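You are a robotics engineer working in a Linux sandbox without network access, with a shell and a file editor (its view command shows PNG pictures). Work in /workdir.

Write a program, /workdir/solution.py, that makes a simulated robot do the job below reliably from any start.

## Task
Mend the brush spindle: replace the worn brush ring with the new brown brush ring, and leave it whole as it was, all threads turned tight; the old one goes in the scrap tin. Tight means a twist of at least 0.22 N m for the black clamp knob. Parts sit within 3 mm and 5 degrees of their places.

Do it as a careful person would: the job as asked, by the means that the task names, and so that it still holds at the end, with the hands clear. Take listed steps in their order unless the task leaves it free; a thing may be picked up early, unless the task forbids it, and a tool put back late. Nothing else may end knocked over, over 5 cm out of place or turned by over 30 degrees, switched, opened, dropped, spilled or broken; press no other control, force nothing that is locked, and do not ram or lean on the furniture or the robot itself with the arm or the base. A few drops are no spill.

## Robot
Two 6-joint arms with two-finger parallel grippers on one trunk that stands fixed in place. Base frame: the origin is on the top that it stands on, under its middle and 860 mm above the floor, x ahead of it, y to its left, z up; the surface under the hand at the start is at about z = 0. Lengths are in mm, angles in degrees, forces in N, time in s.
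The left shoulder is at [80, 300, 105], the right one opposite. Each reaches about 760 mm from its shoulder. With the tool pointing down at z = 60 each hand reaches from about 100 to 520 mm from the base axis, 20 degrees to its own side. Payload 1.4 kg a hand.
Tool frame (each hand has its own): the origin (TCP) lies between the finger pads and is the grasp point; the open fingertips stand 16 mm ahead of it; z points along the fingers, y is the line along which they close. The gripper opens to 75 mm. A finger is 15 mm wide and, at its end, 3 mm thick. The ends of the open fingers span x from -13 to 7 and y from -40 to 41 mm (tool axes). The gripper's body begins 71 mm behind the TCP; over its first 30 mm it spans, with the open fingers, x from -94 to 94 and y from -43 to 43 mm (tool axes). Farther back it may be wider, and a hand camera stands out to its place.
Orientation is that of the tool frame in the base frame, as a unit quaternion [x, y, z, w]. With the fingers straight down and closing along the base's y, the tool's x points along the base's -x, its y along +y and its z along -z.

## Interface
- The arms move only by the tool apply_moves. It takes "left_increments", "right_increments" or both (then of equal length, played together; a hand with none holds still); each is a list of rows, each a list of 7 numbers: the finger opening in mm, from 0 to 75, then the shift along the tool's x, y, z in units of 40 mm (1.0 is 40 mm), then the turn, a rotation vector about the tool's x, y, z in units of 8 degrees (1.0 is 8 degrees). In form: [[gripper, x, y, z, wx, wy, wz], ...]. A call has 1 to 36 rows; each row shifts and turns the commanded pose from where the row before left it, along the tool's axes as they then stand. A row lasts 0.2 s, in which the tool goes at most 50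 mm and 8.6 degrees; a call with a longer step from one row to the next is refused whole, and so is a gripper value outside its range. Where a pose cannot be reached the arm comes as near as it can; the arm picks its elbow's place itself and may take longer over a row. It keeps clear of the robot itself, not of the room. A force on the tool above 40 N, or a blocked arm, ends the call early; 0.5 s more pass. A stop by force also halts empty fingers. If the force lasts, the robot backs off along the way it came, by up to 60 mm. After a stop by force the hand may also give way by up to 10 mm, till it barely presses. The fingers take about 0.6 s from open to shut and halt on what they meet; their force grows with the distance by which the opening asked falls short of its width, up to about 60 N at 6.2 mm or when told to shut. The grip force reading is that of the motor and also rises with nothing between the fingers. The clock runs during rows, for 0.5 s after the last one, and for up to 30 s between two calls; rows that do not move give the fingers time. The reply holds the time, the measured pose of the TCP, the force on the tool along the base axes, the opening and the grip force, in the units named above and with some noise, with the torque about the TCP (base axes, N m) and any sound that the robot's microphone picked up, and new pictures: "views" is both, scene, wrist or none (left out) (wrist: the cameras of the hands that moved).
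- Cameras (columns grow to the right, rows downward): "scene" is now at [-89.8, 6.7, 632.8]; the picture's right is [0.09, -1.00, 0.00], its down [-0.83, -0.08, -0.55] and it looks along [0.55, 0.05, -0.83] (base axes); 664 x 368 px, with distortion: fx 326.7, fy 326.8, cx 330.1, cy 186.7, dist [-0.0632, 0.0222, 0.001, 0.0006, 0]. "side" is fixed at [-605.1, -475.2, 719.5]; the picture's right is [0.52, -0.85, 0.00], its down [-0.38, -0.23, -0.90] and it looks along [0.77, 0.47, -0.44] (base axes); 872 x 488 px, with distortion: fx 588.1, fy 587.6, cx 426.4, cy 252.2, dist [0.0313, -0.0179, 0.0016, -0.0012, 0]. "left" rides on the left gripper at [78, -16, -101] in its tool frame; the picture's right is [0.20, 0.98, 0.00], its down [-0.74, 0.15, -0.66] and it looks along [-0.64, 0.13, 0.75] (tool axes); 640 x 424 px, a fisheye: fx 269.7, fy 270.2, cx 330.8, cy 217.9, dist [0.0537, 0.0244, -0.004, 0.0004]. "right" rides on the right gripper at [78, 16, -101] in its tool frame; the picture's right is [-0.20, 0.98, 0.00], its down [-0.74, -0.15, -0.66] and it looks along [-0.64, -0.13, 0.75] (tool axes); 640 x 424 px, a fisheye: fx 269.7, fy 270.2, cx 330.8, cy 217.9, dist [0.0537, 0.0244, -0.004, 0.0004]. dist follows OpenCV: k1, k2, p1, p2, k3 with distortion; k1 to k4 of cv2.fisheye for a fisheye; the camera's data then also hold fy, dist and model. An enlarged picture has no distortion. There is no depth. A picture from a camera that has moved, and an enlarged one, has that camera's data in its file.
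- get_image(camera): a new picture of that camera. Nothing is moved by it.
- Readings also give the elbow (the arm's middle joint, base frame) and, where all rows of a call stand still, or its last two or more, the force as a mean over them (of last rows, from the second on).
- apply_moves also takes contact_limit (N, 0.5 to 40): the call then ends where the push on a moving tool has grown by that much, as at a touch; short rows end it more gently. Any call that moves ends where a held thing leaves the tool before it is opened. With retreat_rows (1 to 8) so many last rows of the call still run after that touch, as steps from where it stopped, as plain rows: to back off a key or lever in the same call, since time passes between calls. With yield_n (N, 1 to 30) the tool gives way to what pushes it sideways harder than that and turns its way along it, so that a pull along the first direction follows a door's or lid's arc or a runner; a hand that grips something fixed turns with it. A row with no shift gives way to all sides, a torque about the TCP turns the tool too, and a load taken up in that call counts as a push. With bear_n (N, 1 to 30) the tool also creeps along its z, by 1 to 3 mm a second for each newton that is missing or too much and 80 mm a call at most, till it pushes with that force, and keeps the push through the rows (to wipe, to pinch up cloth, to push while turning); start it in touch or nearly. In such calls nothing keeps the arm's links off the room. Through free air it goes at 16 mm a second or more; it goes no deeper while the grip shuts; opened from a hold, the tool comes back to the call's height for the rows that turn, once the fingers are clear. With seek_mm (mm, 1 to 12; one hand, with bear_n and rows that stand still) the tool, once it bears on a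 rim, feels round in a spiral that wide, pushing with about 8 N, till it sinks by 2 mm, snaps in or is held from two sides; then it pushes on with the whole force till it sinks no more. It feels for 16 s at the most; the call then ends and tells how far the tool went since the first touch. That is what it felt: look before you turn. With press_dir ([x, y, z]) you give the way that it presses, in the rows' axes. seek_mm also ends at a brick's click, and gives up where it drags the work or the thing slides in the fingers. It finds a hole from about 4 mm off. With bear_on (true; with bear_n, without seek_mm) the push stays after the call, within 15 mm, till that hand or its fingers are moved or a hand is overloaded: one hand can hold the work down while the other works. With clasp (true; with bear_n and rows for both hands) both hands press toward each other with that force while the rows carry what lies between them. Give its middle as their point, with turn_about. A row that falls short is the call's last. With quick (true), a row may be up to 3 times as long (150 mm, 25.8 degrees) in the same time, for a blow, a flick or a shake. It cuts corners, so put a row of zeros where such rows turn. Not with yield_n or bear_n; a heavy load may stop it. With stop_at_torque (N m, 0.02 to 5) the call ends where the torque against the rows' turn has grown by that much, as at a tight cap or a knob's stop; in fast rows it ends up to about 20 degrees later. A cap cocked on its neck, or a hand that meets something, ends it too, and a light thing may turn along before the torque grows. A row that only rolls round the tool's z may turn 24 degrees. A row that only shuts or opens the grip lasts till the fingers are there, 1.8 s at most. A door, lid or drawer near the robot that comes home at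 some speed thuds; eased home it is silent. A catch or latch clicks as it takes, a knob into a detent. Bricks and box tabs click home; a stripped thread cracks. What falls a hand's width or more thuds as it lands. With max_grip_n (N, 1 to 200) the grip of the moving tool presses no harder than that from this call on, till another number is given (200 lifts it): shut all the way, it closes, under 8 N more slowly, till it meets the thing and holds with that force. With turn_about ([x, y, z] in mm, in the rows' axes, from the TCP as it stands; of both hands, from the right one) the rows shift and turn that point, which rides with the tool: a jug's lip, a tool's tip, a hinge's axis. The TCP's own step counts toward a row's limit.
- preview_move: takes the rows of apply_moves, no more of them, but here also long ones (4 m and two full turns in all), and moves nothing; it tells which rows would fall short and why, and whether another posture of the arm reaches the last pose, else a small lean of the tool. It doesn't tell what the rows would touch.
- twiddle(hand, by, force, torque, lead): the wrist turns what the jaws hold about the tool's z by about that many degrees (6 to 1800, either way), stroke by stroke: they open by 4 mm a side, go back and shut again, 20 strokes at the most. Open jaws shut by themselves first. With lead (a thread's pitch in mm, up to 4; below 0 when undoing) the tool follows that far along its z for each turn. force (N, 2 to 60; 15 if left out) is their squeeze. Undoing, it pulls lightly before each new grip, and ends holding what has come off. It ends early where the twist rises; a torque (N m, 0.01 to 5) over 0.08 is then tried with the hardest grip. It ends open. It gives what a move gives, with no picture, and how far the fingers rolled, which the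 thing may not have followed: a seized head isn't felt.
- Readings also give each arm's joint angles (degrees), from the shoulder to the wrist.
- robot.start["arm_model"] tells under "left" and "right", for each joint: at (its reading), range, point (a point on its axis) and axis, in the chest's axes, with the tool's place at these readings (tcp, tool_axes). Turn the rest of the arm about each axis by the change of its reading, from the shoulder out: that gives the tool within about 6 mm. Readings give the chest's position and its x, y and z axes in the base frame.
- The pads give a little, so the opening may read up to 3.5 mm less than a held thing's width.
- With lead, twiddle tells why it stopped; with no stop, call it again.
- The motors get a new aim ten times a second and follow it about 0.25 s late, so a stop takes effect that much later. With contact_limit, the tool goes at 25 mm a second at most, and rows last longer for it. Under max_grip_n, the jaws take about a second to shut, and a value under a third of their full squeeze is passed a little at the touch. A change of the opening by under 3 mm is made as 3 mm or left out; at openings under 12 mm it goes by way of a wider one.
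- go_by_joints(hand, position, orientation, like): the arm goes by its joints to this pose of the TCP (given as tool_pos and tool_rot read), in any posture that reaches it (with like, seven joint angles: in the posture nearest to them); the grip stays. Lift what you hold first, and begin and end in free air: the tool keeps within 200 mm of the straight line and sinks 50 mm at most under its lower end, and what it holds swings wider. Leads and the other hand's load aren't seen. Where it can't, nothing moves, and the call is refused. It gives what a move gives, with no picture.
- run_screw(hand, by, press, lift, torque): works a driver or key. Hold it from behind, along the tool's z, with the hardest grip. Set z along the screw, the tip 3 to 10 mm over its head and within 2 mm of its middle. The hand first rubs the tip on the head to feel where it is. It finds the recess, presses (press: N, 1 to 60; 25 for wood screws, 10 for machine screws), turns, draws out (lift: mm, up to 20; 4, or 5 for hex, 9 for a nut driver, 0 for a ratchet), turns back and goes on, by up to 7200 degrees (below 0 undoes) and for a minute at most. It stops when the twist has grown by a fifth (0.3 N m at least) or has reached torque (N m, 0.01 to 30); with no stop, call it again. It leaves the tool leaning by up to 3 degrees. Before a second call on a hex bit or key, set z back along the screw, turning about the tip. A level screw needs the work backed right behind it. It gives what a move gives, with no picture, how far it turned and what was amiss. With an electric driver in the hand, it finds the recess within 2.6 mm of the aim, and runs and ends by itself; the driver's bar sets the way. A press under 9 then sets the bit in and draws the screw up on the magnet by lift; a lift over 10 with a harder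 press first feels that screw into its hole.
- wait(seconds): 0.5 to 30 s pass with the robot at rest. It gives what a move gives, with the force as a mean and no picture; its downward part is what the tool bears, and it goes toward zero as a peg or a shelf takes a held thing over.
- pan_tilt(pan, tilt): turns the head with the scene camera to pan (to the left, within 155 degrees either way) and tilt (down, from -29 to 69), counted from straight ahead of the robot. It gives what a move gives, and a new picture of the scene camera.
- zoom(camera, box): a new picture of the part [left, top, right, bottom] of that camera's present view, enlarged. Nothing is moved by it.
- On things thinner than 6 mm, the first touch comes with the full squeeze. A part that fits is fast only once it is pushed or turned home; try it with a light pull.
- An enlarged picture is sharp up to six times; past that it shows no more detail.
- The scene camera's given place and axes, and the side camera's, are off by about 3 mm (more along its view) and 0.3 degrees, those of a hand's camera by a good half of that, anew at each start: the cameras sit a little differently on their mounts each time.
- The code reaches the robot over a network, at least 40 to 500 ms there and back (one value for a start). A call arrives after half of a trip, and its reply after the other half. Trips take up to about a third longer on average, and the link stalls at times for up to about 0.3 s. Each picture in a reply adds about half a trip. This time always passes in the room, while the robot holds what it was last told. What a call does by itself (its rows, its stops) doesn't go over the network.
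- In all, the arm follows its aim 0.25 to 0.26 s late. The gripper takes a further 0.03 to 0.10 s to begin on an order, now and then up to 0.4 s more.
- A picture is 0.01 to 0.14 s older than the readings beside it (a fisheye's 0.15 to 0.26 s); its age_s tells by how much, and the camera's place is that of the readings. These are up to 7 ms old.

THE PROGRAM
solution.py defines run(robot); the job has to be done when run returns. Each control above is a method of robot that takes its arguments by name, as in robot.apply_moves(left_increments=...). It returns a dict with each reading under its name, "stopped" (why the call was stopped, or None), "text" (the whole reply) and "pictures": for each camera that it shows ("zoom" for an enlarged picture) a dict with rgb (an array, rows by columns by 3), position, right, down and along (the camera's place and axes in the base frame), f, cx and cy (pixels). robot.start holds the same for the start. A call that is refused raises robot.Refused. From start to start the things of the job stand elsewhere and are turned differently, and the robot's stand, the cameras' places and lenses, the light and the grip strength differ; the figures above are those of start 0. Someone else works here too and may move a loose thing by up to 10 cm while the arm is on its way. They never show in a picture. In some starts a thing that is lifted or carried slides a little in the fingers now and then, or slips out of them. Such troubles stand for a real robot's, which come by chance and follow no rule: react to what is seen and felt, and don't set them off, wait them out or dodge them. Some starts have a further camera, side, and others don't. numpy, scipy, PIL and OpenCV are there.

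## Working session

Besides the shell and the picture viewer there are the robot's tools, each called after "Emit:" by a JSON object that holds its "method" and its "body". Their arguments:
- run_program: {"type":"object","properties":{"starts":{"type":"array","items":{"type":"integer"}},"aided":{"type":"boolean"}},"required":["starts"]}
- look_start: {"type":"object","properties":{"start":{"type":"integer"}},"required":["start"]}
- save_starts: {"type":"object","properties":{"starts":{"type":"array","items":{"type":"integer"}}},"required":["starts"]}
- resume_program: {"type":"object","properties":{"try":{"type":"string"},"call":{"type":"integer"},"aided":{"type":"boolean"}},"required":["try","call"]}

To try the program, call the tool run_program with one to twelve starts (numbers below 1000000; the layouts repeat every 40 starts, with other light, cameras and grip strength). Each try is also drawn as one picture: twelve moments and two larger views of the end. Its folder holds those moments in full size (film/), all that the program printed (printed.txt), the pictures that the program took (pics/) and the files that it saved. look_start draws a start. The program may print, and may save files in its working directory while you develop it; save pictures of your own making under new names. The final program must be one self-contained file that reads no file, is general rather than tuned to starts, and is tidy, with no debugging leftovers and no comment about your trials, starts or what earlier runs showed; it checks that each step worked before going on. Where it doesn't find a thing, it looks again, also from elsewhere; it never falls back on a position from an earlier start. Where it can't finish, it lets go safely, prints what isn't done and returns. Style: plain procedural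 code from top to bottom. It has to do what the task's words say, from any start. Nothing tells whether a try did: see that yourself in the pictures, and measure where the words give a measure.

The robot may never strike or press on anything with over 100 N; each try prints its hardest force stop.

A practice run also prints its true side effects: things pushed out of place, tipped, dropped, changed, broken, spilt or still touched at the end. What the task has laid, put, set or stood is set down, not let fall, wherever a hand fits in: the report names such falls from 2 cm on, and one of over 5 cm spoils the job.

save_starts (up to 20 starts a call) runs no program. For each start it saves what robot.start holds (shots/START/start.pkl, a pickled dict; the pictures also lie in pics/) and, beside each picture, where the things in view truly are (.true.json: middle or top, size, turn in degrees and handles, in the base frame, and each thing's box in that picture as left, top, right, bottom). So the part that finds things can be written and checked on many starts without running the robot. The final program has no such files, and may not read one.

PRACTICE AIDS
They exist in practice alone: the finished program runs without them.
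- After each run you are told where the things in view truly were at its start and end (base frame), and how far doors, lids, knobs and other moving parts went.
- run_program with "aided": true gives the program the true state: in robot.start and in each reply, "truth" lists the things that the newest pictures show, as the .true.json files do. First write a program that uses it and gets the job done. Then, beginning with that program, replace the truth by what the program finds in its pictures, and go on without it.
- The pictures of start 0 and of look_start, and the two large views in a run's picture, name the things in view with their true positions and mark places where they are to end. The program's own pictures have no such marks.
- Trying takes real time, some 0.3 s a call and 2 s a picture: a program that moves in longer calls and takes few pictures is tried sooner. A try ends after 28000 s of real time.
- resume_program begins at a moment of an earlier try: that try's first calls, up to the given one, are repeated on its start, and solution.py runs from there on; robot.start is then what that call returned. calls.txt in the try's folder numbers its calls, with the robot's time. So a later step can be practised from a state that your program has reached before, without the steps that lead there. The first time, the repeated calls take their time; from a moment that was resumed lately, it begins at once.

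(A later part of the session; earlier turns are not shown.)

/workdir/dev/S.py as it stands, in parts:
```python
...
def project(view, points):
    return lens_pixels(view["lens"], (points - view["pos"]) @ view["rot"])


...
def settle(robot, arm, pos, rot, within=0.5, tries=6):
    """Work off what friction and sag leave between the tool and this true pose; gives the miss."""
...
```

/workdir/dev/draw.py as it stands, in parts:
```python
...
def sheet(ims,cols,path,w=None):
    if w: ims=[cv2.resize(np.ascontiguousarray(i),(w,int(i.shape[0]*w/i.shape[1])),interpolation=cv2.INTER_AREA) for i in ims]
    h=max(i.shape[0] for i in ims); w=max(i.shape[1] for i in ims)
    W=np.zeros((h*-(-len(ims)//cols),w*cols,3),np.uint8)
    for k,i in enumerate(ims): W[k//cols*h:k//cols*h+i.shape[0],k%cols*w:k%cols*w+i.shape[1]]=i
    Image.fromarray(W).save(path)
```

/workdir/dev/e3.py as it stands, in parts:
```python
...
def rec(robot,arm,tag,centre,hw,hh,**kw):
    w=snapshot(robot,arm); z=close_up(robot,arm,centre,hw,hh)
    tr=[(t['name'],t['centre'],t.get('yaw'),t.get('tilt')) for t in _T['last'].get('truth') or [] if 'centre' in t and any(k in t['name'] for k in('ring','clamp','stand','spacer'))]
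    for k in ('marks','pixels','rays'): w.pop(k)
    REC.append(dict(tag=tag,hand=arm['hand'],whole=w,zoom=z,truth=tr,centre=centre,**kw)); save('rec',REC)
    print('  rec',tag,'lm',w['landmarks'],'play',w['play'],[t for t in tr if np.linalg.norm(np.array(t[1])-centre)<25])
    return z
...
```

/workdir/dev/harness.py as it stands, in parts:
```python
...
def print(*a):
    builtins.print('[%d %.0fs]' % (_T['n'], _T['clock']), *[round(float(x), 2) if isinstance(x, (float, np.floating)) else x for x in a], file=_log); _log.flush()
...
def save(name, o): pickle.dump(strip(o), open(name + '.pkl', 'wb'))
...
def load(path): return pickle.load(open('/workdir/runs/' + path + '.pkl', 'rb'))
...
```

```bash
cd /workdir && cut -c1-260 runs/010_start11/log.txt
```

```text
[3 277s]   rec left hand lm 140 play [-0.09 -0.12 -0.01  0.07 -0.01  0.01] []
[5 277s]   rec spindle top lm 139 play [-0.08 -0.1  -0.03  0.07  0.    0.02] [('steel clamp washer', [295.0, 75.0, 145.0], -90.0, 0), ('black clamp knob', [291.0, 71.0, 188.0], -17.0, 1)]
[8 280s]   rec held knob lm 105 play [ 0.02 -0.15  0.05  0.16  0.1  -0.05] [('black clamp knob', [291.0, 71.0, 188.0], -17.0, 1)]
[8 280s]   held knob d [ 0.71 -0.71  0.56] lean [-0.19  0.67 -0.  ] support 0.21 foot [290.62  72.42 179.34] axis [-0.64 -0.59 57.29]
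[9 284s] over spot pos [174.98 101.77 194.98] lag [-0.95 -6.17 -0.77] rot [ 0.09 -0.12  0.42] F [0.9, -1.3, 0.1] M [-0.02, -0.04, 0.03] w 34.3 None
[10 286s] low pos [174.64 102.02  34.67] lag [-1.36 -5.95  0.93] rot [ 0.04 -0.27  0.12] F [0.8, 0.3, -0.4] M [0.01, -0.01, 0.0] w 34.3 None
[12 286s]   rec carried knob lm 42 play [ 0.17  0.02 -0.03 -0.    0.05 -0.02] [('black clamp knob', [174.0, 105.0, 23.0], -91.0, 0)]
[12 286s]   held knob d [ 0.03  0.21 -0.09] lean [ 0.04 -0.08  0.  ] support 0.22 foot [174.3  103.01  14.49] axis [-0.31  0.09 57.3 ]
[13 289s] down pos [175.37 101.9   21.13] lag [-0.69 -6.18  5.31] rot [-0.16 -0.21 -0.02] F [-1.1, 0.8, 5.2] M [0.13, -0.02, 0.05] w 34.3 None
[13 289s]   foot [174.81 104.03   1.23] [-0.31  0.12 57.3 ]
[14 290s] eased pos [175.22 101.69  21.32] lag [-0.89 -6.38  2.13] rot [-0.16 -0.21 -0.02] F [-0.7, -0.7, -0.1] M [-0.01, 0.0, 0.01] w 34.3 None
[15 292s] open pos [175.22 101.69  21.32] lag [-0.89 -6.38  2.13] rot [-0.16 -0.21 -0.02] F [0.3, -1.1, 1.1] M [0.01, 0.02, 0.0] w 56.4 None
[18 293s]   rec parked knob lm 48 play [-0.01 -0.02  0.02  0.04 -0.01  0.04] [('black clamp knob', [175.0, 106.0, 10.0], -91.0, 0)]
[21 295s]   rec parked high knob lm 101 play [ 0.1  -0.01 -0.03  0.1   0.    0.11] [('black clamp knob', [175.0, 106.0, 10.0], -91.0, 0)]
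[25 300s]   rec over washer lm 198 play [ 0.19 -0.02  0.03 -0.    0.07  0.01] [('steel clamp washer', [295.0, 75.0, 145.0], -90.0, 0)]
[26 302s] pre pos [291.93  71.81 181.12] lag [-1.35 -5.73 -0.38] rot [ 0.28 -0.05 -0.19] F [0.3, 0.0, 1.0] M [0.05, 0.02, -0.01] w 56.4 None
[28 302s]   rec pre washer lm 204 play [ 0.12  0.03 -0.04  0.05  0.08 -0.01] [('felt buffing ring', [295.0, 75.0, 125.0], -90.0, 0), ('steel clamp washer', [295.0, 75.0, 145.0], -90.0, 0)]
[28 302s]   stand [294.71  75.49   0.  ] 0.27
[32 306s] at [ 0.22  0.   -0.1 ] pos [292.42  77.66 159.53] lag [-2.09 -5.07  0.49] rot [0.18 0.14 0.33] F [-0.2, -0.9, -0.5] M [0.05, 0.02, 0.01] w 56.4 None
[33 309s] gripped pos [292.51  77.6  159.26] lag [-1.99 -5.07  0.29] rot [0.09 0.02 0.07] F [0.2, 0.7, -1.2] M [0.03, -0.02, 0.01] w 34.3 None
[35 309s]   rec on washer lm 184 play [ 0.1  -0.07 -0.01  0.07  0.04  0.  ] [('felt buffing ring', [295.0, 75.0, 125.0], -90.0, 0), ('steel clamp washer', [295.0, 75.0, 145.0], -90.0, 0)]
[35 309s]   held washer d [-1.2   0.11 -1.31] lean [-0.12 -1.42 -0.  ] support 0.51 foot [295.72  75.01 139.63] axis [ 1.01 -0.89 57.28]
[36 311s]  lift 161 pos [290.18  74.87 177.35] lag [-2.55 -3.05 -2.13] rot [ 0.36  0.32 -0.11] F [-0.3, 1.6, -1.9] M [-0.01, -0.05, 0.01] w 34.3 None
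[37 312s]  lift 176 pos [290.21  74.42 193.51] lag [-2.57 -3.53 -0.93] rot [ 0.36  0.32 -0.11] F [-1.0, 0.7, -2.0] M [-0.01, 0.0, -0.01] w 34.3 None
[39 312s]   rec held washer lm 199 play [ 0.04 -0.01  0.05  0.    0.03  0.03] [('steel clamp washer', [293.0, 73.0, 179.0], -90.0, 1)]
[39 312s]   held washer d [-1.43 -0.25 -1.36] lean [ 0.  -1.4  0. ] support 0.59 foot [294.18  72.41 173.06] axis [ 1.31 -1.26 57.27]
[40 315s] over spot pos [165.91  25.29 193.63] lag [-2.33 -4.43 -2.09] rot [0.59 0.35 0.22] F [0.3, 0.6, -1.4] M [-0.04, -0.02, 0.04] w 34.3 None
[41 317s] low pos [164.86  26.88  33.81] lag [-3.46 -2.84  0.13] rot [0.47 0.12 0.11] F [-0.6, -0.1, 0.2] M [0.04, -0.03, 0.01] w 34.3 None
[43 317s]   rec carried washer lm 18 play [ 0.13  0.05  0.01  0.01 -0.01 -0.03] [('steel clamp washer', [166.0, 26.0, 19.0], -116.0, 1)]
[43 317s]   held washer d [-0.8   0.01 -0.36] lean [ 0.04  0.13 -0.  ] support 0.62 foot [167.37  22.04  13.69] axis [-0.01 -0.24 57.3 ]
[44 320s] down pos [166.9   24.23  18.89] lag [-0.98 -5.99  3.21] rot [-0.29 -0.17 -0.05] F [-0.4, -1.0, 0.7] M [0.03, 0.02, 0.0] w 34.0 None
[44 320s]   foot [169.38  18.94  -0.94] [-0.23  0.27 57.3 ]
[45 321s] eased pos [166.75  24.13  18.99] lag [-1.18 -6.09  1.23] rot [-0.29 -0.17 -0.05] F [0.6, -0.6, 0.6] M [0.0, -0.02, 0.0] w 34.0 None
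[46 322s] open pos [166.26  25.65  18.5 ] lag [-1.68 -4.69  0.53] rot [ 0.19 -0.12 -0.12] F [0.2, 0.6, -0.3] M [-0.03, -0.03, 0.01] w 58.1 None
[49 324s]   rec parked washer lm 30 play [-0.06  0.03  0.01  0.02 -0.01  0.02] [('steel clamp washer', [169.0, 23.0, 5.0], -114.0, 0)]
[52 326s]   rec parked high washer lm 123 play [ 0.04  0.06 -0.02  0.    0.04 -0.01] [('steel clamp washer', [169.0, 23.0, 5.0], -114.0, 0)]
[57 336s]   rec over felt lm 98 play [-0.08 -0.09  0.07  0.02  0.11  0.01] [('felt buffing ring', [295.0, 75.0, 125.0], -90.0, 0)]
[58 338s] pre pos [294.82  72.03 167.15] lag [ 1.46 -0.48 -2.17] rot [-0.42 -0.14 -0.32] F [0.2, 1.1, 0.7] M [0.0, 0.0, 0.0] w 54.1 None
[60 338s]   rec pre felt lm 82 play [ 0.02 -0.08  0.04  0.05  0.12  0.  ] [('red spacer', [295.0, 75.0, 104.0], -90.0, 0), ('felt buffing ring', [295.0, 75.0, 125.0], -90.0, 0)]
[60 338s]   stand [295.06  75.19   0.  ] 0.39
[67 346s] at [ 0.38  0.34 -0.46] pos [293.03  72.34 147.88] lag [ 0.15 -0.77  1.92] rot [ 0.23 -0.05 -0.18] F [-0.2, -1.0, -0.2] M [-0.01, -0.01, 0.02] w 54.1 None
[68 348s] gripped pos [293.69  72.93 147.99] lag [ 0.85 -0.17  2.02] rot [ 0.2  -0.45 -0.27] F [0.3, -0.4, 0.7] M [0.0, -0.01, 0.05] w 29.6 None
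[70 348s]   rec on felt lm 97 play [-0.15 -0.04  0.02  0.02  0.02 -0.05] [('red spacer', [295.0, 75.0, 104.0], -90.0, 0), ('felt buffing ring', [295.0, 75.0, 125.0], -88.0, 0)]
[70 348s]   held felt d [ 0.86 -0.6  -0.7 ] lean [-0.64 -1.51  0.01] support 0.53 foot [295.09  75.06 109.65] axis [ 1.62  0.53 57.27]
[71 350s]  lift 130 pos [294.49  72.8  164.65] lag [ 0.82 -0.12 -3.34] rot [-0.01 -0.12 -0.14] F [0.5, 0.5, 0.3] M [0.0, -0.06, 0.02] w 29.6 None
[72 353s]  lift 176 pos [293.58  71.95 212.4 ] lag [-0.09 -0.97 -1.63] rot [ 0.01 -0.15 -0.09] F [-1.1, -1.4, -0.9] M [0.05, 0.03, 0.01] w 29.6 None
[74 353s]   rec held felt lm 117 play [-0.16 -0.06  0.03  0.02  0.01 -0.04] [('felt buffing ring', [293.0, 74.0, 190.0], -88.0, 0)]
[74 353s]   held felt d [ 0.74 -0.57 -0.72] lean [-0.59 -1.42 -0.  ] support 0.54 foot [294.65  74.21 174.12] axis [ 1.27  0.62 57.28]
[75 355s] over spot pos [357.22 -94.49 211.91] lag [-0.57 -2.69 -2.66] rot [-0.39  0.22 -0.41] F [1.3, 0.4, -0.1] M [-0.03, 0.04, -0.03] w 29.6 None
[76 358s] low pos [355.39 -93.93  52.21] lag [-2.37 -2.16 -0.46] rot [-0.35  0.   -0.32] F [-0.6, 0.2, -0.3] M [0.0, 0.04, 0.0] w 29.6 None
[78 358s]   rec carried felt lm 40 play [ 0.05 -0.05 -0.   -0.01 -0.05 -0.01] [('felt buffing ring', [358.0, -92.0, 32.0], -110.0, 2)]
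[78 358s]   held felt d [ 0.17  0.02 -0.05] lean [ 0.03 -0.26 -0.  ] support 0.58 foot [357.08 -90.88  13.98] axis [ 0.25  0.33 57.3 ]
[79 361s] down pos [360.02 -90.    40.27] lag [2.31 1.84 5.35] rot [ 0.74 -0.68 -0.09] F [-0.8, 0.2, 4.3] M [-0.01, 0.08, 0.0] w 29.6 None
[79 361s]   foot [362.73 -87.69   1.62] [-0.67 -0.73 57.29]
[80 362s] eased pos [359.51 -89.68  40.16] lag [1.81 2.14 0.44] rot [ 0.81 -0.66  0.04] F [0.5, -0.3, -0.8] M [0.05, 0.0, 0.0] w 29.6 None
[81 363s] open pos [359.83 -90.39  40.15] lag [2.11 1.44 0.44] rot [ 0.6  -0.72 -0.01] F [0.7, 0.8, -0.8] M [0.04, -0.01, 0.03] w 53.4 None
[84 365s]   rec parked felt lm 43 play [ 0.08  0.01 -0.07  0.05  0.01 -0.  ] [('felt buffing ring', [363.0, -89.0, 20.0], -110.0, 0)]
[87 367s]   rec parked high felt lm 75 play [-0.15  0.02  0.01 -0.01  0.03 -0.05] [('felt buffing ring', [363.0, -89.0, 20.0], -110.0, 0)]
[91 372s]   rec over spacer lm 99 play [-0.11 -0.09  0.07  0.01  0.03 -0.06] []
[92 375s] pre pos [291.9   70.61 136.32] lag [-1.31 -1.75 -1.97] rot [-0.32  0.04 -0.29] F [0.2, 0.3, 0.5] M [-0.05, -0.01, 0.01] w 47.6 None
[94 375s]   rec pre spacer lm 78 play [ 0.19 -0.05  0.08 -0.04  0.15  0.04] [('polisher spindle stand', [295.0, 75.0, 80.0], -90.0, 0), ('black brush ring', [295.0, 75.0, 82.0], -90.0, 0), ('red spacer', [295.0, 75.0, 104.0], -90.0, 0)]
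[94 375s]   stand [294.23  75.24   0.  ] 0.35
[101 383s] at [ 0.93 -0.51  1.03] pos [291.54  73.1  115.29] lag [-0.69 -0.42 -0.13] rot [0.19 0.02 0.24] F [1.9, 0.5, 0.9] M [-0.01, 0.06, 0.01] w 47.6 None
[102 385s] gripped pos [292.35  72.77 115.53] lag [ 0.11 -0.72  0.07] rot [ 0.28 -0.03 -0.02] F [0.1, -0.3, -0.2] M [0.05, 0.01, -0.02] w 24.1 None
[104 385s]   rec on spacer lm 80 play [-0.01 -0.08  0.06 -0.01  0.1  -0.09] [('polisher spindle stand', [295.0, 75.0, 80.0], -90.0, 0), ('black brush ring', [295.0, 75.0, 83.0], -90.0, 0), ('red spacer', [295.0, 75.0, 104.0], -90.0, 0)]
[104 385s]   held spacer d [-1.15 -0.79 -0.96] lean [-0.1  -1.52 -0.  ] support 0.5 foot [295.86  75.87  97.32] axis [ 1.01  1.04 57.28]
[105 387s]  lift 118 pos [292.64  72.02 131.03] lag [ 0.31 -0.71 -4.49] rot [-0.09 -0.08 -0.04] F [0.2, -0.8, -0.9] M [0.01, -0.01, 0.0] w 24.1 None
[106 389s]  lift 153 pos [293.22  70.86 170.55] lag [ 0.86 -1.89 -0.06] rot [ 0.21 -0.17 -0.01] F [0.0, -1.8, -0.8] M [0.0, -0.03, 0.01] w 24.1 None
[107 391s]  lift 176 pos [294.08  71.4  192.99] lag [ 1.7  -1.33 -0.61] rot [ 0.06 -0.13 -0.02] F [-1.4, -1.6, -1.3] M [0.01, 0.0, 0.0] w 24.1 None
[109 391s]   rec held spacer lm 132 play [-0.18 -0.06  0.12 -0.06 -0.   -0.08] [('red spacer', [294.0, 75.0, 181.0], -90.0, 0)]
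[109 391s]   held spacer d [-0.81 -0.8  -0.82] lean [-0.24 -1.33  0.  ] support 0.64 foot [296.77  74.74 174.57] axis [ 0.99  0.68 57.29]
[110 394s] over spot pos [ 360.58 -186.89  192.12] lag [-0.37 -0.1  -2.18] rot [-0.12 -0.24  0.03] F [-2.0, -0.2, -2.0] M [0.06, -0.03, -0.01] w 24.1 None
[111 397s] low pos [ 361.34 -185.82   33.79] lag [0.37 0.96 1.49] rot [-0.07 -0.31 -0.1 ] F [-0.3, 0.2, 0.3] M [-0.02, 0.01, -0.01] w 24.1 None
[113 397s]   rec carried spacer lm 20 play [-0.02  0.03  0.02  0.01 -0.02  0.04] [('red spacer', [366.0, -184.0, 25.0], -126.0, 2)]
[113 397s]   held spacer d [-0.32 -0.07 -0.15] lean [-0.19 -0.08  0.  ] support 0.65 foot [ 365.66 -182.71   15.8 ] axis [-0.04 -0.2  57.3 ]
[114 400s] down pos [ 362.09 -185.96   19.  ] lag [1.49 0.96 4.47] rot [ 0.38 -0.58 -0.1 ] F [-0.4, 0.9, 0.6] M [-0.03, -0.01, -0.03] w 24.1 None
[114 400s]   foot [ 366.64 -183.92    0.64] [-0.57 -0.39 57.3 ]
[115 400s] eased pos [ 362.1  -185.98   19.11] lag [1.49 0.96 2.59] rot [ 0.38 -0.58 -0.1 ] F [-0.1, 0.4, 0.2] M [-0.02, -0.02, 0.02] w 24.1 None
[116 402s] open pos [ 361.62 -186.64   18.46] lag [0.99 0.26 1.99] rot [ 0.25 -0.46 -0.15] F [-1.6, 0.1, 0.8] M [0.03, 0.03, -0.01] w 47.9 None
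[119 403s]   rec parked spacer lm 15 play [ 0.07  0.1  -0.03 -0.05  0.02  0.02] [('red spacer', [367.0, -184.0, 10.0], -126.0, 0)]
[122 406s]   rec parked high spacer lm 45 play [ 0.05  0.13 -0.01 -0.14  0.02  0.01] [('red spacer', [367.0, -184.0, 10.0], -126.0, 0)]
[126 411s]   rec over brush lm 98 play [-0.12 -0.15  0.08  0.06  0.06 -0.02] []
[127 415s] pre pos [293.35  71.13 124.37] lag [ 0.15 -1.16 -1.85] rot [-0.29  0.01 -0.49] F [0.5, 0.8, -0.1] M [0.04, 0.0, 0.01] w 54.1 None
[129 415s]   rec pre brush lm 76 play [-0.08 -0.02  0.07 -0.05  0.12 -0.03] [('polisher spindle stand', [295.0, 75.0, 80.0], -90.0, 0), ('red spacer', [295.0, 75.0, 61.0], -90.0, 0), ('black brush ring', [295.0, 75.0, 83.0], -90.0, 0)]
[129 415s]   stand [294.43  75.53   0.  ] 0.32
[132 419s] at [-0.09  0.12 -0.22] pos [292.72  72.68 104.48] lag [ 1.52 -1.69  1.3 ] rot [ 0.42 -0.31 -0.29] F [-0.5, -1.1, 0.9] M [-0.02, 0.0, 0.04] w 54.1 None
[133 421s] gripped pos [293.09  73.17 104.14] lag [ 1.92 -1.19  1.  ] rot [ 0.18 -0.56 -0.38] F [0.1, 0.5, 0.7] M [0.02, 0.01, 0.01] w 29.2 None
[135 421s]   rec on brush lm 67 play [-0.17 -0.08  0.07 -0.02  0.07 -0.12] [('polisher spindle stand', [295.0, 75.0, 80.0], -90.0, 0), ('red spacer', [295.0, 75.0, 61.0], -90.0, 0), ('black brush ring', [295.0, 76.0, 83.0], -89.0, 0)]
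[135 421s]   held brush d [ 0.22 -0.57 -0.88] lean [-0.33 -1.32  0.  ] support 0.42 foot [294.68  75.69  66.8 ] axis [ 1.12  0.72 57.28]
[136 423s]  lift 87 pos [293.32  71.9  120.5 ] lag [ 0.25 -1.26 -3.61] rot [-0.29 -0.2  -0.03] F [1.3, 1.7, 0.6] M [0.0, 0.04, 0.05] w 29.2 None
[137 425s]  lift 122 pos [294.28  71.82 157.05] lag [ 1.2  -1.33 -2.09] rot [-0.12 -0.23 -0.12] F [-0.2, -1.1, -1.2] M [-0.03, -0.03, 0.02] w 29.2 None
[138 427s]  lift 157 pos [293.96  70.34 193.05] lag [ 0.85 -2.79 -1.12] rot [-0.11 -0.23 -0.12] F [0.0, 0.2, -0.8] M [0.04, 0.01, 0.01] w 29.2 None
[139 428s]  lift 176 pos [294.28  70.79 212.08] lag [ 1.16 -2.38 -1.07] rot [-0.21 -0.28 -0.14] F [0.0, -0.2, -0.8] M [0.01, -0.02, -0.02] w 29.2 None
[141 428s]   rec held brush lm 105 play [-0.06 -0.08  0.07  0.02  0.02 -0.06] [('black brush ring', [293.0, 74.0, 190.0], -89.0, 1)]
[141 428s]   held brush d [ 0.08 -0.58 -0.86] lean [-0.33 -1.12 -0.  ] support 0.45 foot [294.69  73.83 174.5 ] axis [ 0.86  0.78 57.29]
[142 432s] over spot pos [ 198.69 -117.33  213.13] lag [ 0.5   0.57 -0.84] rot [0.   0.   0.38] F [-1.2, 0.2, -1.5] M [0.04, 0.01, -0.01] w 29.2 None
[143 434s] low pos [ 197.63 -118.58   51.37] lag [-0.53 -0.72 -0.53] rot [-0.24 -0.04 -0.1 ] F [-0.2, 0.7, 0.8] M [-0.02, -0.01, 0.0] w 29.2 None
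[145 434s]   rec carried brush lm 60 play [ 0.07  0.    0.02 -0.01  0.04 -0.02] [('black brush ring', [201.0, -116.0, 29.0], -95.0, 1)]
[145 434s]   held brush d [ 0.16 -0.06 -0.04] lean [-0.28 -0.06 -0.  ] support 0.47 foot [ 199.53 -115.1    13.87] axis [ 0.32  0.04 57.3 ]
[146 437s] down pos [ 203.15 -111.82   42.47] lag [5.07 6.06 8.13] rot [ 1.7  -1.23 -0.05] F [-0.8, -0.9, 3.8] M [-0.1, 0.25, 0.04] w 29.2 None
[146 437s]   foot [ 205.78 -107.97    4.63] [-1.22 -1.68 57.26]
[147 438s] eased pos [ 200.17 -115.88   42.55] lag [1.97 1.86 0.77] rot [ 0.63 -0.4  -0.02] F [-0.1, 0.0, -0.6] M [0.01, -0.01, 0.0] w 29.2 None
[148 440s] open pos [ 200.37 -116.07   42.41] lag [2.17 1.66 0.67] rot [ 0.53 -0.45 -0.05] F [-0.8, 0.0, 0.3] M [0.0, -0.05, 0.02] w 54.4 None
[151 441s]   rec parked brush lm 74 play [ 0.09  0.02 -0.02 -0.   -0.04 -0.07] [('black brush ring', [201.0, -112.0, 20.0], -94.0, 0)]
[154 443s]   rec parked high brush lm 117 play [-0.02 -0.07  0.07 -0.04  0.    0.02] [('black brush ring', [201.0, -112.0, 20.0], -94.0, 0)]
[158 448s]   rec over spacer lm 97 play [-0.12 -0.12  0.11 -0.01  0.08 -0.04] []
[159 454s] pre pos [294.35  71.09  97.3 ] lag [ 1.1  -1.25  1.88] rot [ 0.19 -0.5  -0.31] F [-0.2, -0.4, 0.4] M [0.0, -0.01, -0.01] w 48.3 None
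[161 454s]   rec pre spacer lm 59 play [ 0.03 -0.08  0.11 -0.07  0.15 -0.02] [('polisher spindle stand', [295.0, 75.0, 80.0], -90.0, 0), ('red spacer', [295.0, 75.0, 61.0], -90.0, 0), ('worn brush ring', [295.0, 75.0, 40.0], -90.0, 0)]
[161 454s]   stand [294.19  75.8    0.  ] 0.36
[168 462s] at [-1.25 -2.15 -9.36] pos [293.69  75.29  82.68] lag [ 8.62  8.55 58.85] rot [ 5.55 -4.42 -0.26] F [-7.4, -13.1, 21.2] M [0.9, -0.65, 0.11] w 48.3 None
[169 468s] gripped pos [301.56  83.71  85.75] lag [16.52 17.35 61.45] rot [ 8.73 -4.51 -1.07] F [-3.9, -10.9, 17.3] M [0.82, 0.03, 0.12] w 21.4 None
[171 468s]   rec on spacer lm 53 play [-0.44 -0.26  0.   -0.15 -0.33  0.16] [('polisher spindle stand', [295.0, 81.0, 83.0], -90.0, 4), ('red spacer', [295.0, 80.0, 64.0], -90.0, 4), ('worn brush ring', [295.0, 78.0, 43.0], -90.0, 4)]
[171 468s]   held spacer d [-0.53 -0.73  0.16] lean [-0.35 -0.64  0.01] support 0.15 foot [296.43  76.88  57.64] axis [ 0.92 -0.37 57.29]
[172 472s]  lift 75 pos [297.61  77.14  89.36] lag [ -3.93  -6.78 -15.92] rot [-1.78  1.95 -0.47] F [-0.8, -1.9, -7.0] M [0.41, -0.02, -0.03] w 9.9 None
[173 474s]  lift 110 pos [288.03  61.46  95.15] lag [-13.68 -23.   -43.63] rot [-7.92  5.29 -0.31] F [-2.4, -1.9, -14.1] M [0.08, 0.01, -0.01] w 9.9 None
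[174 475s]  lift 145 pos [287.33  59.26 114.91] lag [-14.4  -25.19 -58.1 ] rot [-10.33   7.05  -0.33] F [-1.2, -1.2, -17.2] M [0.01, 0.01, -0.02] w 9.9 None
[175 477s]  lift 176 pos [289.04  60.61 148.06] lag [-12.75 -23.91 -55.75] rot [-10.65   7.12  -0.26] F [-1.5, -1.8, -14.5] M [0.03, -0.01, 0.0] w 9.9 None
[177 477s]   rec held spacer lm 75 play [ 0.09  0.03  0.15  0.29  0.41 -0.41] []
[177 477s]   held spacer d [ 0.53 -0.18 -0.59] lean [ 0.16 -0.25  0.02] support 0.06 foot [275.94  45.6  116.9 ] axis [ 6.84 12.07 55.6 ]
[178 480s] over spot pos [283.22 -84.67 199.  ] lag [0. 0. 0.] rot [0. 0. 0.] F [-2.1, -1.0, -1.1] M [-0.01, 0.02, -0.02] w 0.0 stopped in row 7 (right hand): the held thing left the tool; the commanded pose is now the measured one
[179 483s] low pos [293.27 -65.09  77.95] lag [ 4.14 14.16 31.72] rot [ 4.87 -2.77  1.68] F [-9.0, -9.4, 15.2] M [0.98, -0.24, 0.4] w 0.0 None
[181 483s]   rec carried spacer lm 82 play [ 0.05 -0.33 -0.13 -0.25 -0.19  0.22] []
[181 483s]   held spacer d [-0.3   0.32  0.42] lean [ 0.27  0.81 -0.07] support 0.17 foot [287.58 -63.79  51.57] axis [-3.83 -6.54 56.8 ]
[182 486s] down pos [310.27 -40.77  89.42] lag [22.66 39.59 59.65] rot [11.96 -7.6   2.27] F [-9.4, -9.9, 19.1] M [0.85, -0.09, 0.35] w 0.0 None
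[182 486s]   foot [305.3  -40.61  56.92] [ -7.26 -11.83  55.59]
[183 486s] eased pos [289.14 -62.    83.42] lag [ 0.36 17.39 28.32] rot [ 6.11 -1.55  2.07] F [-7.5, -10.6, 13.3] M [1.17, -0.2, 0.31] w 0.0 None
[184 488s] open pos [308.31 -83.8   65.96] lag [18.76 -4.61 11.72] rot [ 0.43 -3.12 -2.87] F [4.5, -5.1, 3.5] M [0.4, 0.43, 0.05] w 47.9 None
[187 490s]   rec parked spacer lm 80 play [-0.17  0.04  0.13  0.29  0.43 -0.14] []
[190 493s]   rec parked high spacer lm 144 play [-0.15  0.    0.06 -0.03  0.16 -0.07] []
[195 499s]   rec tin lm 196 play [-0.11  0.04  0.03 -0.03 -0.01  0.16] []
[198 502s]   rec over brush lm 219 play [-0.08  0.01  0.01 -0.01  0.05  0.02] []
[199 508s] pre pos [291.19  73.13  85.09] lag [-1.95 -4.45  2.04] rot [-0.25 -0.4  -0.17] F [0.0, -0.6, 0.2] M [0.02, 0.01, 0.0] w 54.1 None
[201 508s]   rec pre brush lm 121 play [ 0.03 -0.   -0.02 -0.    0.08 -0.03] []
[201 508s]   stand [295.05  75.5    0.  ] 0.01
[206 514s] at [ 0.34 -0.13  0.02] pos [292.45  77.98  61.24] lag [-2.66 -5.19  0.57] rot [-0.14 -0.11 -0.28] F [-0.4, -0.8, -0.1] M [-0.02, -0.02, 0.01] w 54.1 None
[207 517s] gripped pos [293.3   78.51  61.52] lag [-1.76 -4.59  0.87] rot [-0.17 -0.26 -0.41] F [0.1, -0.4, 0.7] M [0.02, 0.01, 0.01] w 0.3 None
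[209 517s]   rec on brush lm 113 play [ 0.05  0.07  0.01 -0.09  0.04 -0.05] []
[209 517s]   held brush d [ 0.07 -0.03 -0.18] lean [0.09 0.26 0.  ] support 0.01 foot [295.25  75.61  23.37] axis [-0.1   0.31 57.3 ]
[210 520s]  lift 44 pos [291.54  74.52  81.01] lag [-2.05 -4.32 -0.56] rot [ 0.2   0.05 -0.2 ] F [0.6, 0.3, -0.9] M [-0.01, -0.02, -0.01] w 0.3 None
[211 522s]  lift 79 pos [291.78  73.53 115.8 ] lag [-1.85 -5.31 -0.76] rot [ 0.17 -0.1  -0.32] F [0.1, 0.0, 0.5] M [-0.03, -0.05, -0.03] w 0.3 None
[212 523s]  lift 114 pos [291.98  75.05 150.14] lag [-1.56 -3.71 -1.46] rot [ 0.2   0.05 -0.2 ] F [-1.0, 0.2, -0.9] M [0.01, -0.01, -0.02] w 0.3 None
[213 525s]  lift 149 pos [292.04  74.21 187.72] lag [-1.65 -4.51  1.34] rot [-0.21 -0.33 -0.29] F [0.0, 0.4, -0.3] M [-0.04, -0.01, -0.01] w 0.3 None
[214 527s]  lift 176 pos [291.74  74.1  214.82] lag [-1.94 -4.62  1.45] rot [-0.21 -0.33 -0.29] F [-1.5, 0.5, -1.0] M [0.0, -0.04, -0.04] w 0.3 None
[216 527s]   rec held brush lm 206 play [-0.04 -0.01  0.03 -0.02  0.07 -0.  ] []
[216 527s]   held brush d [-0.12 -0.39  0.58] lean [ 0.37  0.16 -0.  ] support 0.12 foot [294.28  72.23 178.2 ] axis [-0.27  0.63 57.3 ]
[217 530s] over spot pos [335.08 220.66 213.83] lag [-2.03 -6.03  1.03] rot [-0.04 -0.32 -0.43] F [-2.0, 0.0, -1.2] M [0.01, -0.02, -0.04] w 0.3 None
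[218 532s] low pos [335.91 220.65  54.09] lag [-1.25 -6.02  3.32] rot [-0.2  -0.4  -0.35] F [0.2, 0.0, 0.9] M [0.0, 0.01, 0.01] w 0.3 None
[220 532s]   rec carried brush lm 116 play [ 0.29  0.09  0.06 -0.13  0.19  0.25] []
[220 532s]   held brush d [ 0.08 -0.12 -0.4 ] lean [ 0.21  0.25 -0.  ] support 0.05 foot [338.9  218.67  15.96] axis [-0.62  0.37 57.3 ]
[221 535s] down pos [335.9  220.71  35.58] lag [-1.43 -5.55  2.48] rot [-0.41 -0.58 -0.29] F [-0.4, -0.8, 0.1] M [-0.02, -0.02, 0.05] w 0.3 None
[221 535s]   foot [339.26 219.69  -1.74] [-0.63  0.32 57.3 ]
[222 536s] eased pos [335.9  220.71  35.58] lag [-1.43 -5.55  2.48] rot [-0.41 -0.58 -0.29] F [0.1, 0.2, 0.6] M [0.03, -0.01, 0.0] w 0.3 None
[223 538s] open pos [335.24 220.68  34.42] lag [-2.03 -5.65  1.18] rot [-0.25 -0.24 -0.26] F [-0.1, 0.3, -0.6] M [0.0, -0.02, 0.04] w 54.1 None
[226 539s]   rec parked brush lm 103 play [-0.02  0.07  0.1  -0.12  0.12  0.19] []
[229 541s]   rec parked high brush lm 159 play [-0.05  0.05  0.1  -0.14  0.04  0.09] []
[233 546s]   rec bare lm 190 play [-0.05  0.11 -0.19 -0.01 -0.03  0.05] []
[235 546s]   rec bare top lm 190 play [ 0.06  0.06 -0.04 -0.05 -0.01  0.07] []
[236 550s] wall {'apply_moves': 305, 'get_image': 47, 'zoom': 52} cpu 10.61
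```

```bash
cd /workdir && cat > dev/v1.py <<'E'
import sys,pickle; sys.path[:0]=['dev']
import S, draw, numpy as np, cv2
from S import *
REC=pickle.load(open('runs/010_start11/rec.pkl','rb'))
for i,r in enumerate(REC): print(i,r['tag'],end='; ')
r=REC[0]; p,rot=r['other']; z=r['zoom']
im=(255*(z['rgb']/255.)**0.55).astype(np.uint8); s=2
im=cv2.resize(im,None,fx=s,fy=s,interpolation=cv2.INTER_CUBIC)
for x in range(-60,101,20):
  for zz in range(-140,21,20):
    u=(project(z,p+rot@np.array([x,0,zz]))+.5)*s
    cv2.circle(im,(int(u[0]),int(u[1])),3,(0,255,0) if x and zz else (255,0,0),-1)
print((z['pos']-p)@rot)
from PIL import Image
Image.fromarray(im[::-1,::-1]).save('view/a.png')
draw.sheet([(255*(REC[i]['whole']['rgb'][::-1,::-1]/255.)**0.6).astype(np.uint8) for i in (0,31,32,33)],2,'view/b.png')
E
python3 dev/v1.py
```

```text
0 left hand; 1 spindle top; 2 held knob; 3 carried knob; 4 parked knob; 5 parked high knob; 6 over washer; 7 pre washer; 8 on washer; 9 held washer; 10 carried washer; 11 parked washer; 12 parked high washer; 13 over felt; 14 pre felt; 15 on felt; 16 held felt; 17 carried felt; 18 parked felt; 19 parked high felt; 20 over spacer; 21 pre spacer; 22 on spacer; 23 held spacer; 24 carried spacer; 25 parked spacer; 26 parked high spacer; 27 over brush; 28 pre brush; 29 on brush; 30 held brush; 31 carried brush; 32 parked brush; 33 parked high brush; 34 over spacer; 35 pre spacer; 36 on spacer; 37 held spacer; 38 carried spacer; 39 parked spacer; 40 parked high spacer; 41 tin; 42 over brush; 43 pre brush; 44 on brush; 45 held brush; 46 carried brush; 47 parked brush; 48 parked high brush; 49 bare; 50 bare top; [ 209.09256197 -205.06911554  -66.81077598]
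```

View /workdir/view/a.png

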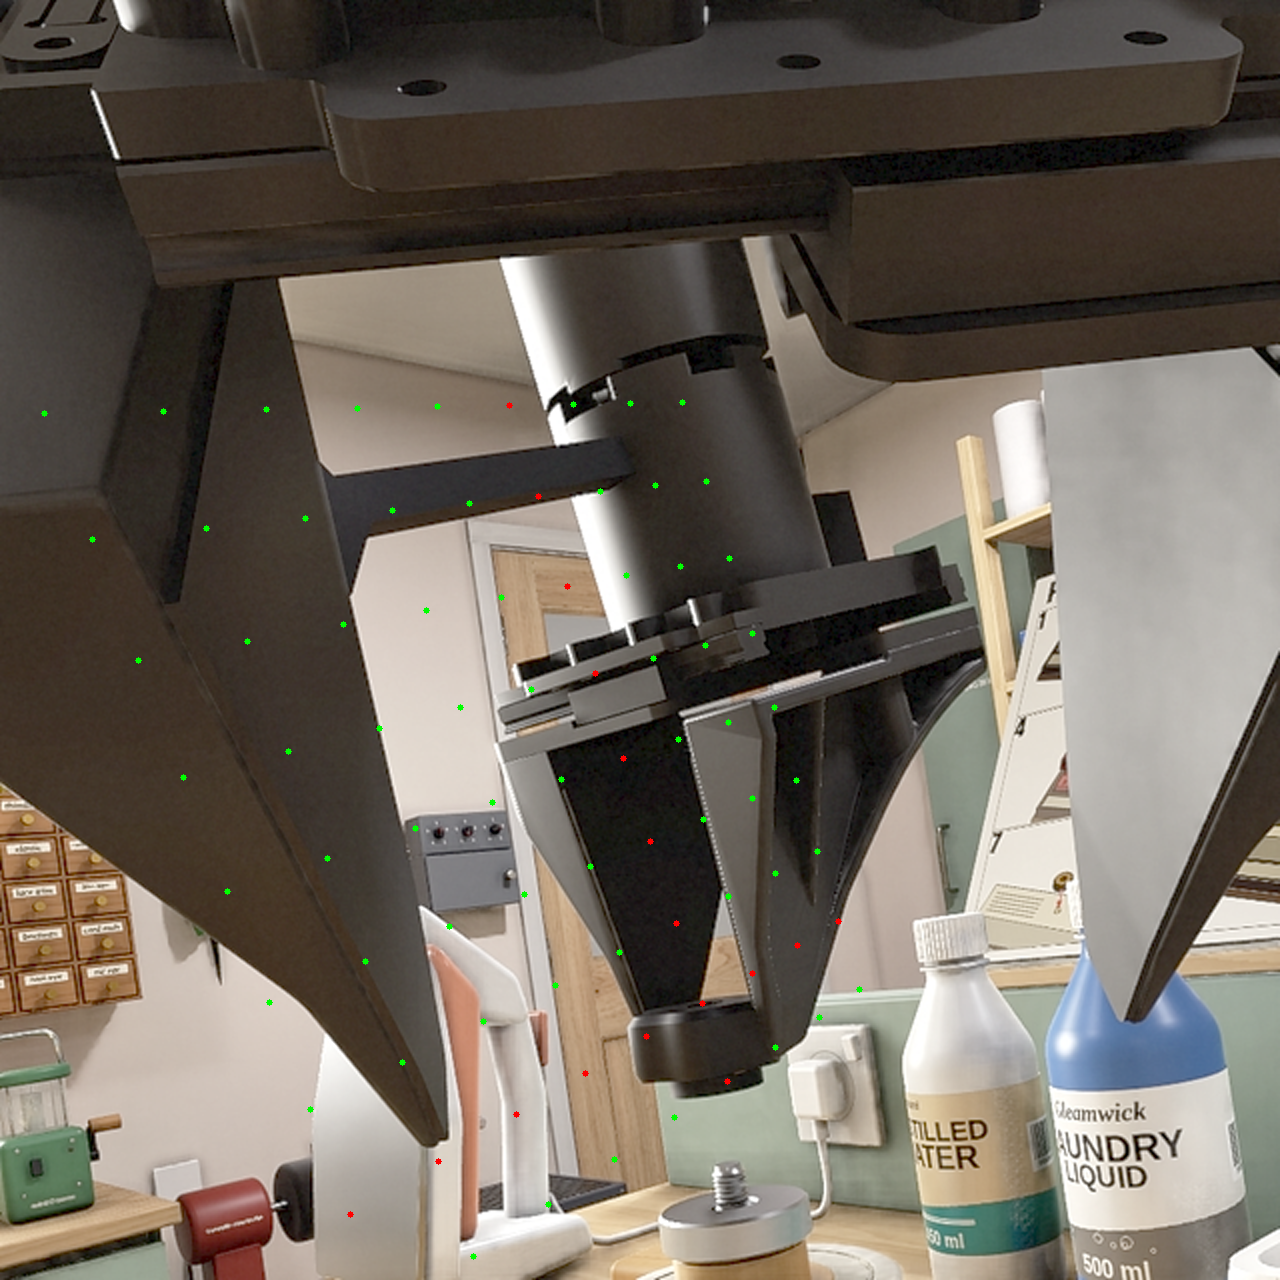

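```bash
cd /workdir
cat > dev/v2.py <<'E'
import sys,pickle; sys.path[:0]=['dev']
import S, draw, numpy as np, cv2
from S import *
REC=pickle.load(open(sys.argv[1],'rb'))
ims=[]
for a in sys.argv[3:]:
    k='whole' if a.endswith('w') else 'zoom'
    im=(255*(REC[int(a.rstrip('w'))][k]['rgb'][::-1,::-1]/255.)**0.7).astype(np.uint8)
    s=min(640/im.shape[1],480/im.shape[0]); im=cv2.resize(im,None,fx=s,fy=s,interpolation=cv2.INTER_AREA)
    cv2.putText(im,a+' '+REC[int(a.rstrip('w'))]['tag'],(5,18),0,0.6,(0,255,0),2); ims.append(im)
draw.sheet(ims,int(sys.argv[2]),'view/a.png')
E
python3 dev/v2.py runs/010_start11/rec.pkl 3 1 2 4 7 9 11 16 21 23; grep -n "^16[2-8] " runs/010_start11/trace.txt | cut -c1-250
```

```text
90:162 apply_moves right {'right_increments': 5} t 456.2 wall 2.1 [305.3, 64.4, 82.1] F [-0.9, -1.5, 5.7] M [0.28, -0.15, 0.0] w 48.3 0.3 q [56.6, 19.4, 0.0, 93.9, 36.5, 91.3, -0.3] []
91:163 apply_moves right {'right_increments': 1} t 457.1 wall 1.6 [306.2, 65.6, 81.3] F [-3.6, -5.0, 6.8] M [0.39, -0.18, -0.06] w 48.3 0.1 q [56.5, 18.9, 0.0, 95.1, 34.7, 91.1, -0.4] []
92:164 apply_moves right {'right_increments': 1} t 458.0 wall 1.6 [305.6, 66.0, 81.4] F [-3.5, -6.8, 7.6] M [0.43, -0.19, -0.03] w 48.6 0.3 q [56.4, 19.0, 0.0, 94.9, 35.0, 90.4, -0.6] []
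93:165 apply_moves right {'right_increments': 1} t 458.9 wall 1.6 [303.8, 66.8, 81.3] F [-4.4, -7.4, 13.4] M [0.65, -0.36, 0.0] w 48.3 0.3 q [56.7, 19.1, 0.0, 94.9, 35.0, 90.8, -0.4] []
94:166 apply_moves right {'right_increments': 1} t 459.7 wall 1.5 [304.6, 66.5, 81.1] F [-6.3, -9.8, 14.4] M [0.74, -0.48, 0.01] w 48.3 0.2 q [56.6, 19.1, 0.0, 94.8, 35.1, 90.8, -0.5] []
95:167 apply_moves right {'right_increments': 1} t 460.6 wall 1.7 [304.1, 66.5, 80.8] F [-6.8, -12.2, 16.4] M [0.81, -0.52, 0.04] w 48.6 0.5 q [56.7, 19.3, 0.0, 94.6, 35.4, 90.9, -0.5] []
96:168 apply_moves right {'right_increments': 1} t 461.5 wall 1.5 [304.7, 66.8, 80.3] F [-7.4, -13.1, 21.2] M [0.9, -0.65, 0.11] w 48.3 0.1 q [56.7, 19.2, 0.0, 94.9, 34.9, 91.0, -0.5] []
```

View /workdir/view/a.png

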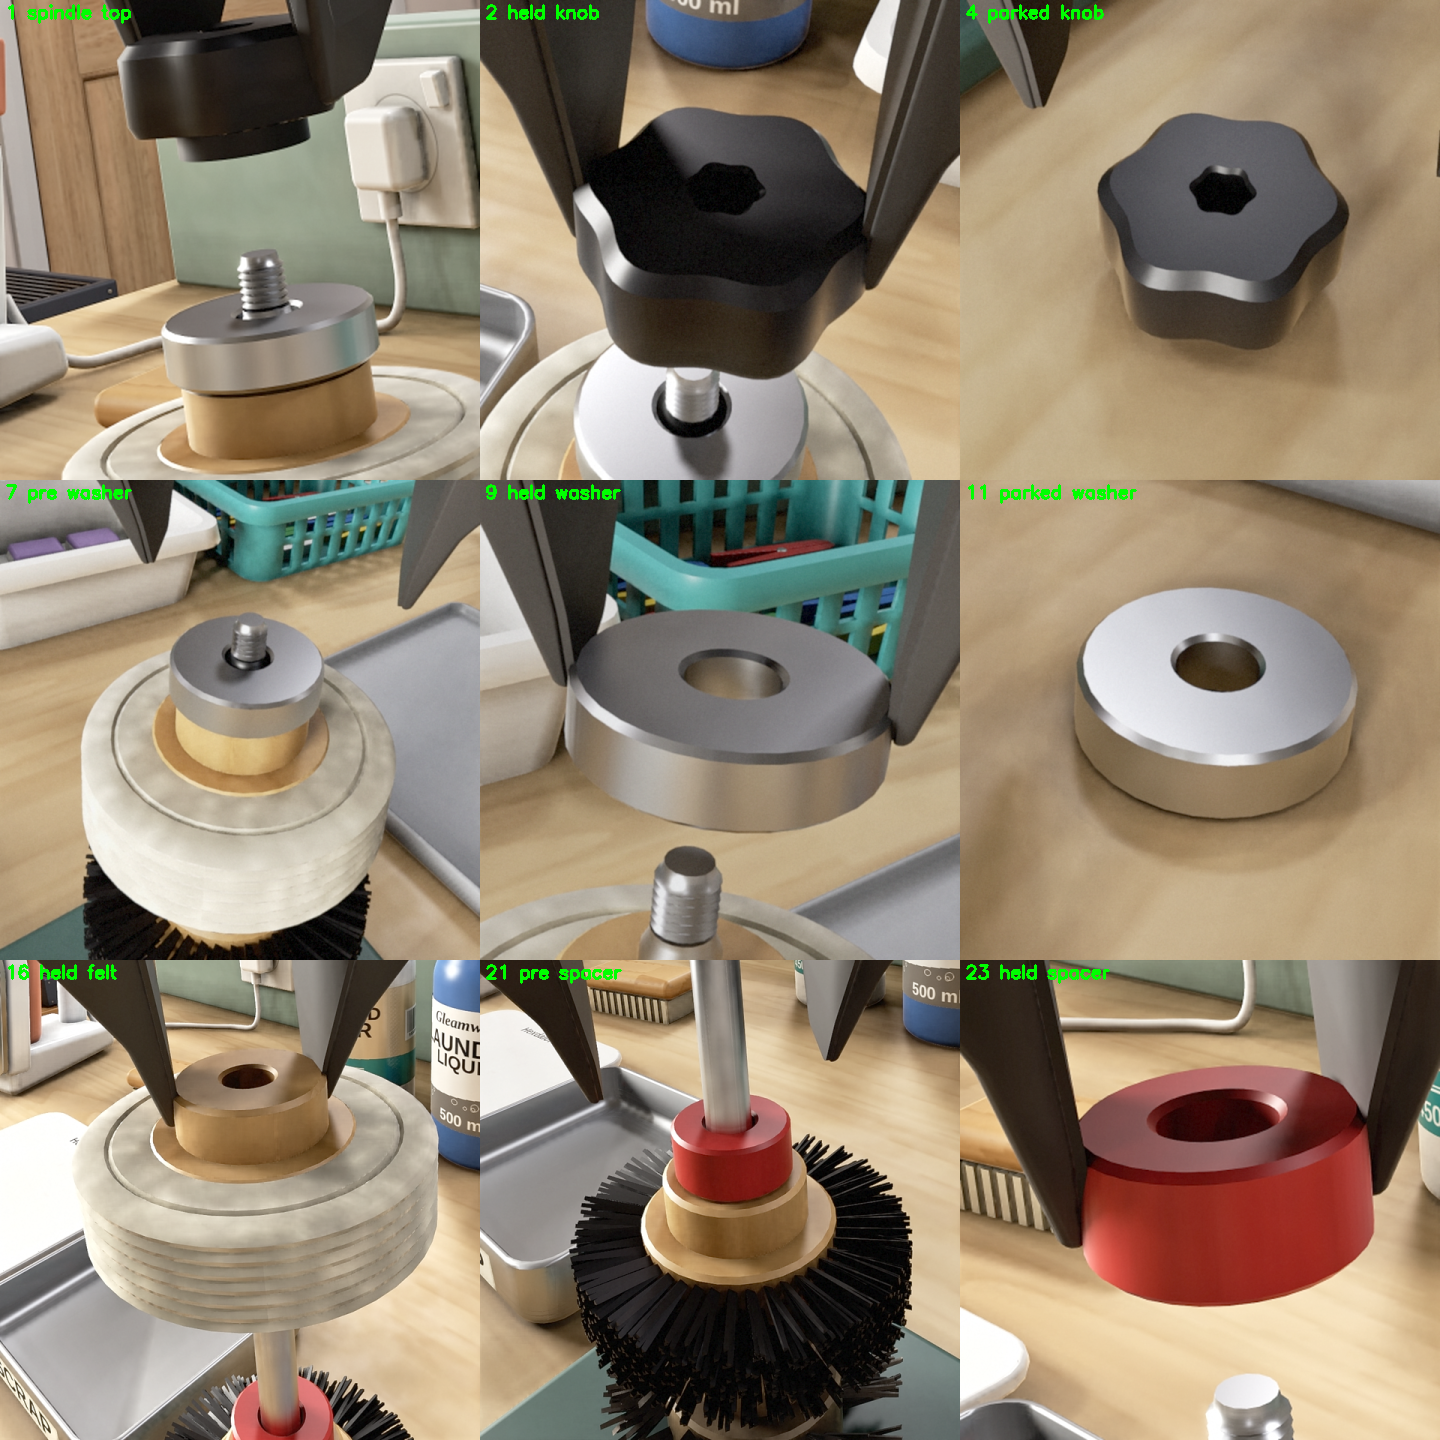

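```bash
cd /workdir && python3 dev/v2.py runs/010_start11/rec.pkl 3 30 32 34 35 41 33w 35w 41w 49w
```

```text
(no output)
```

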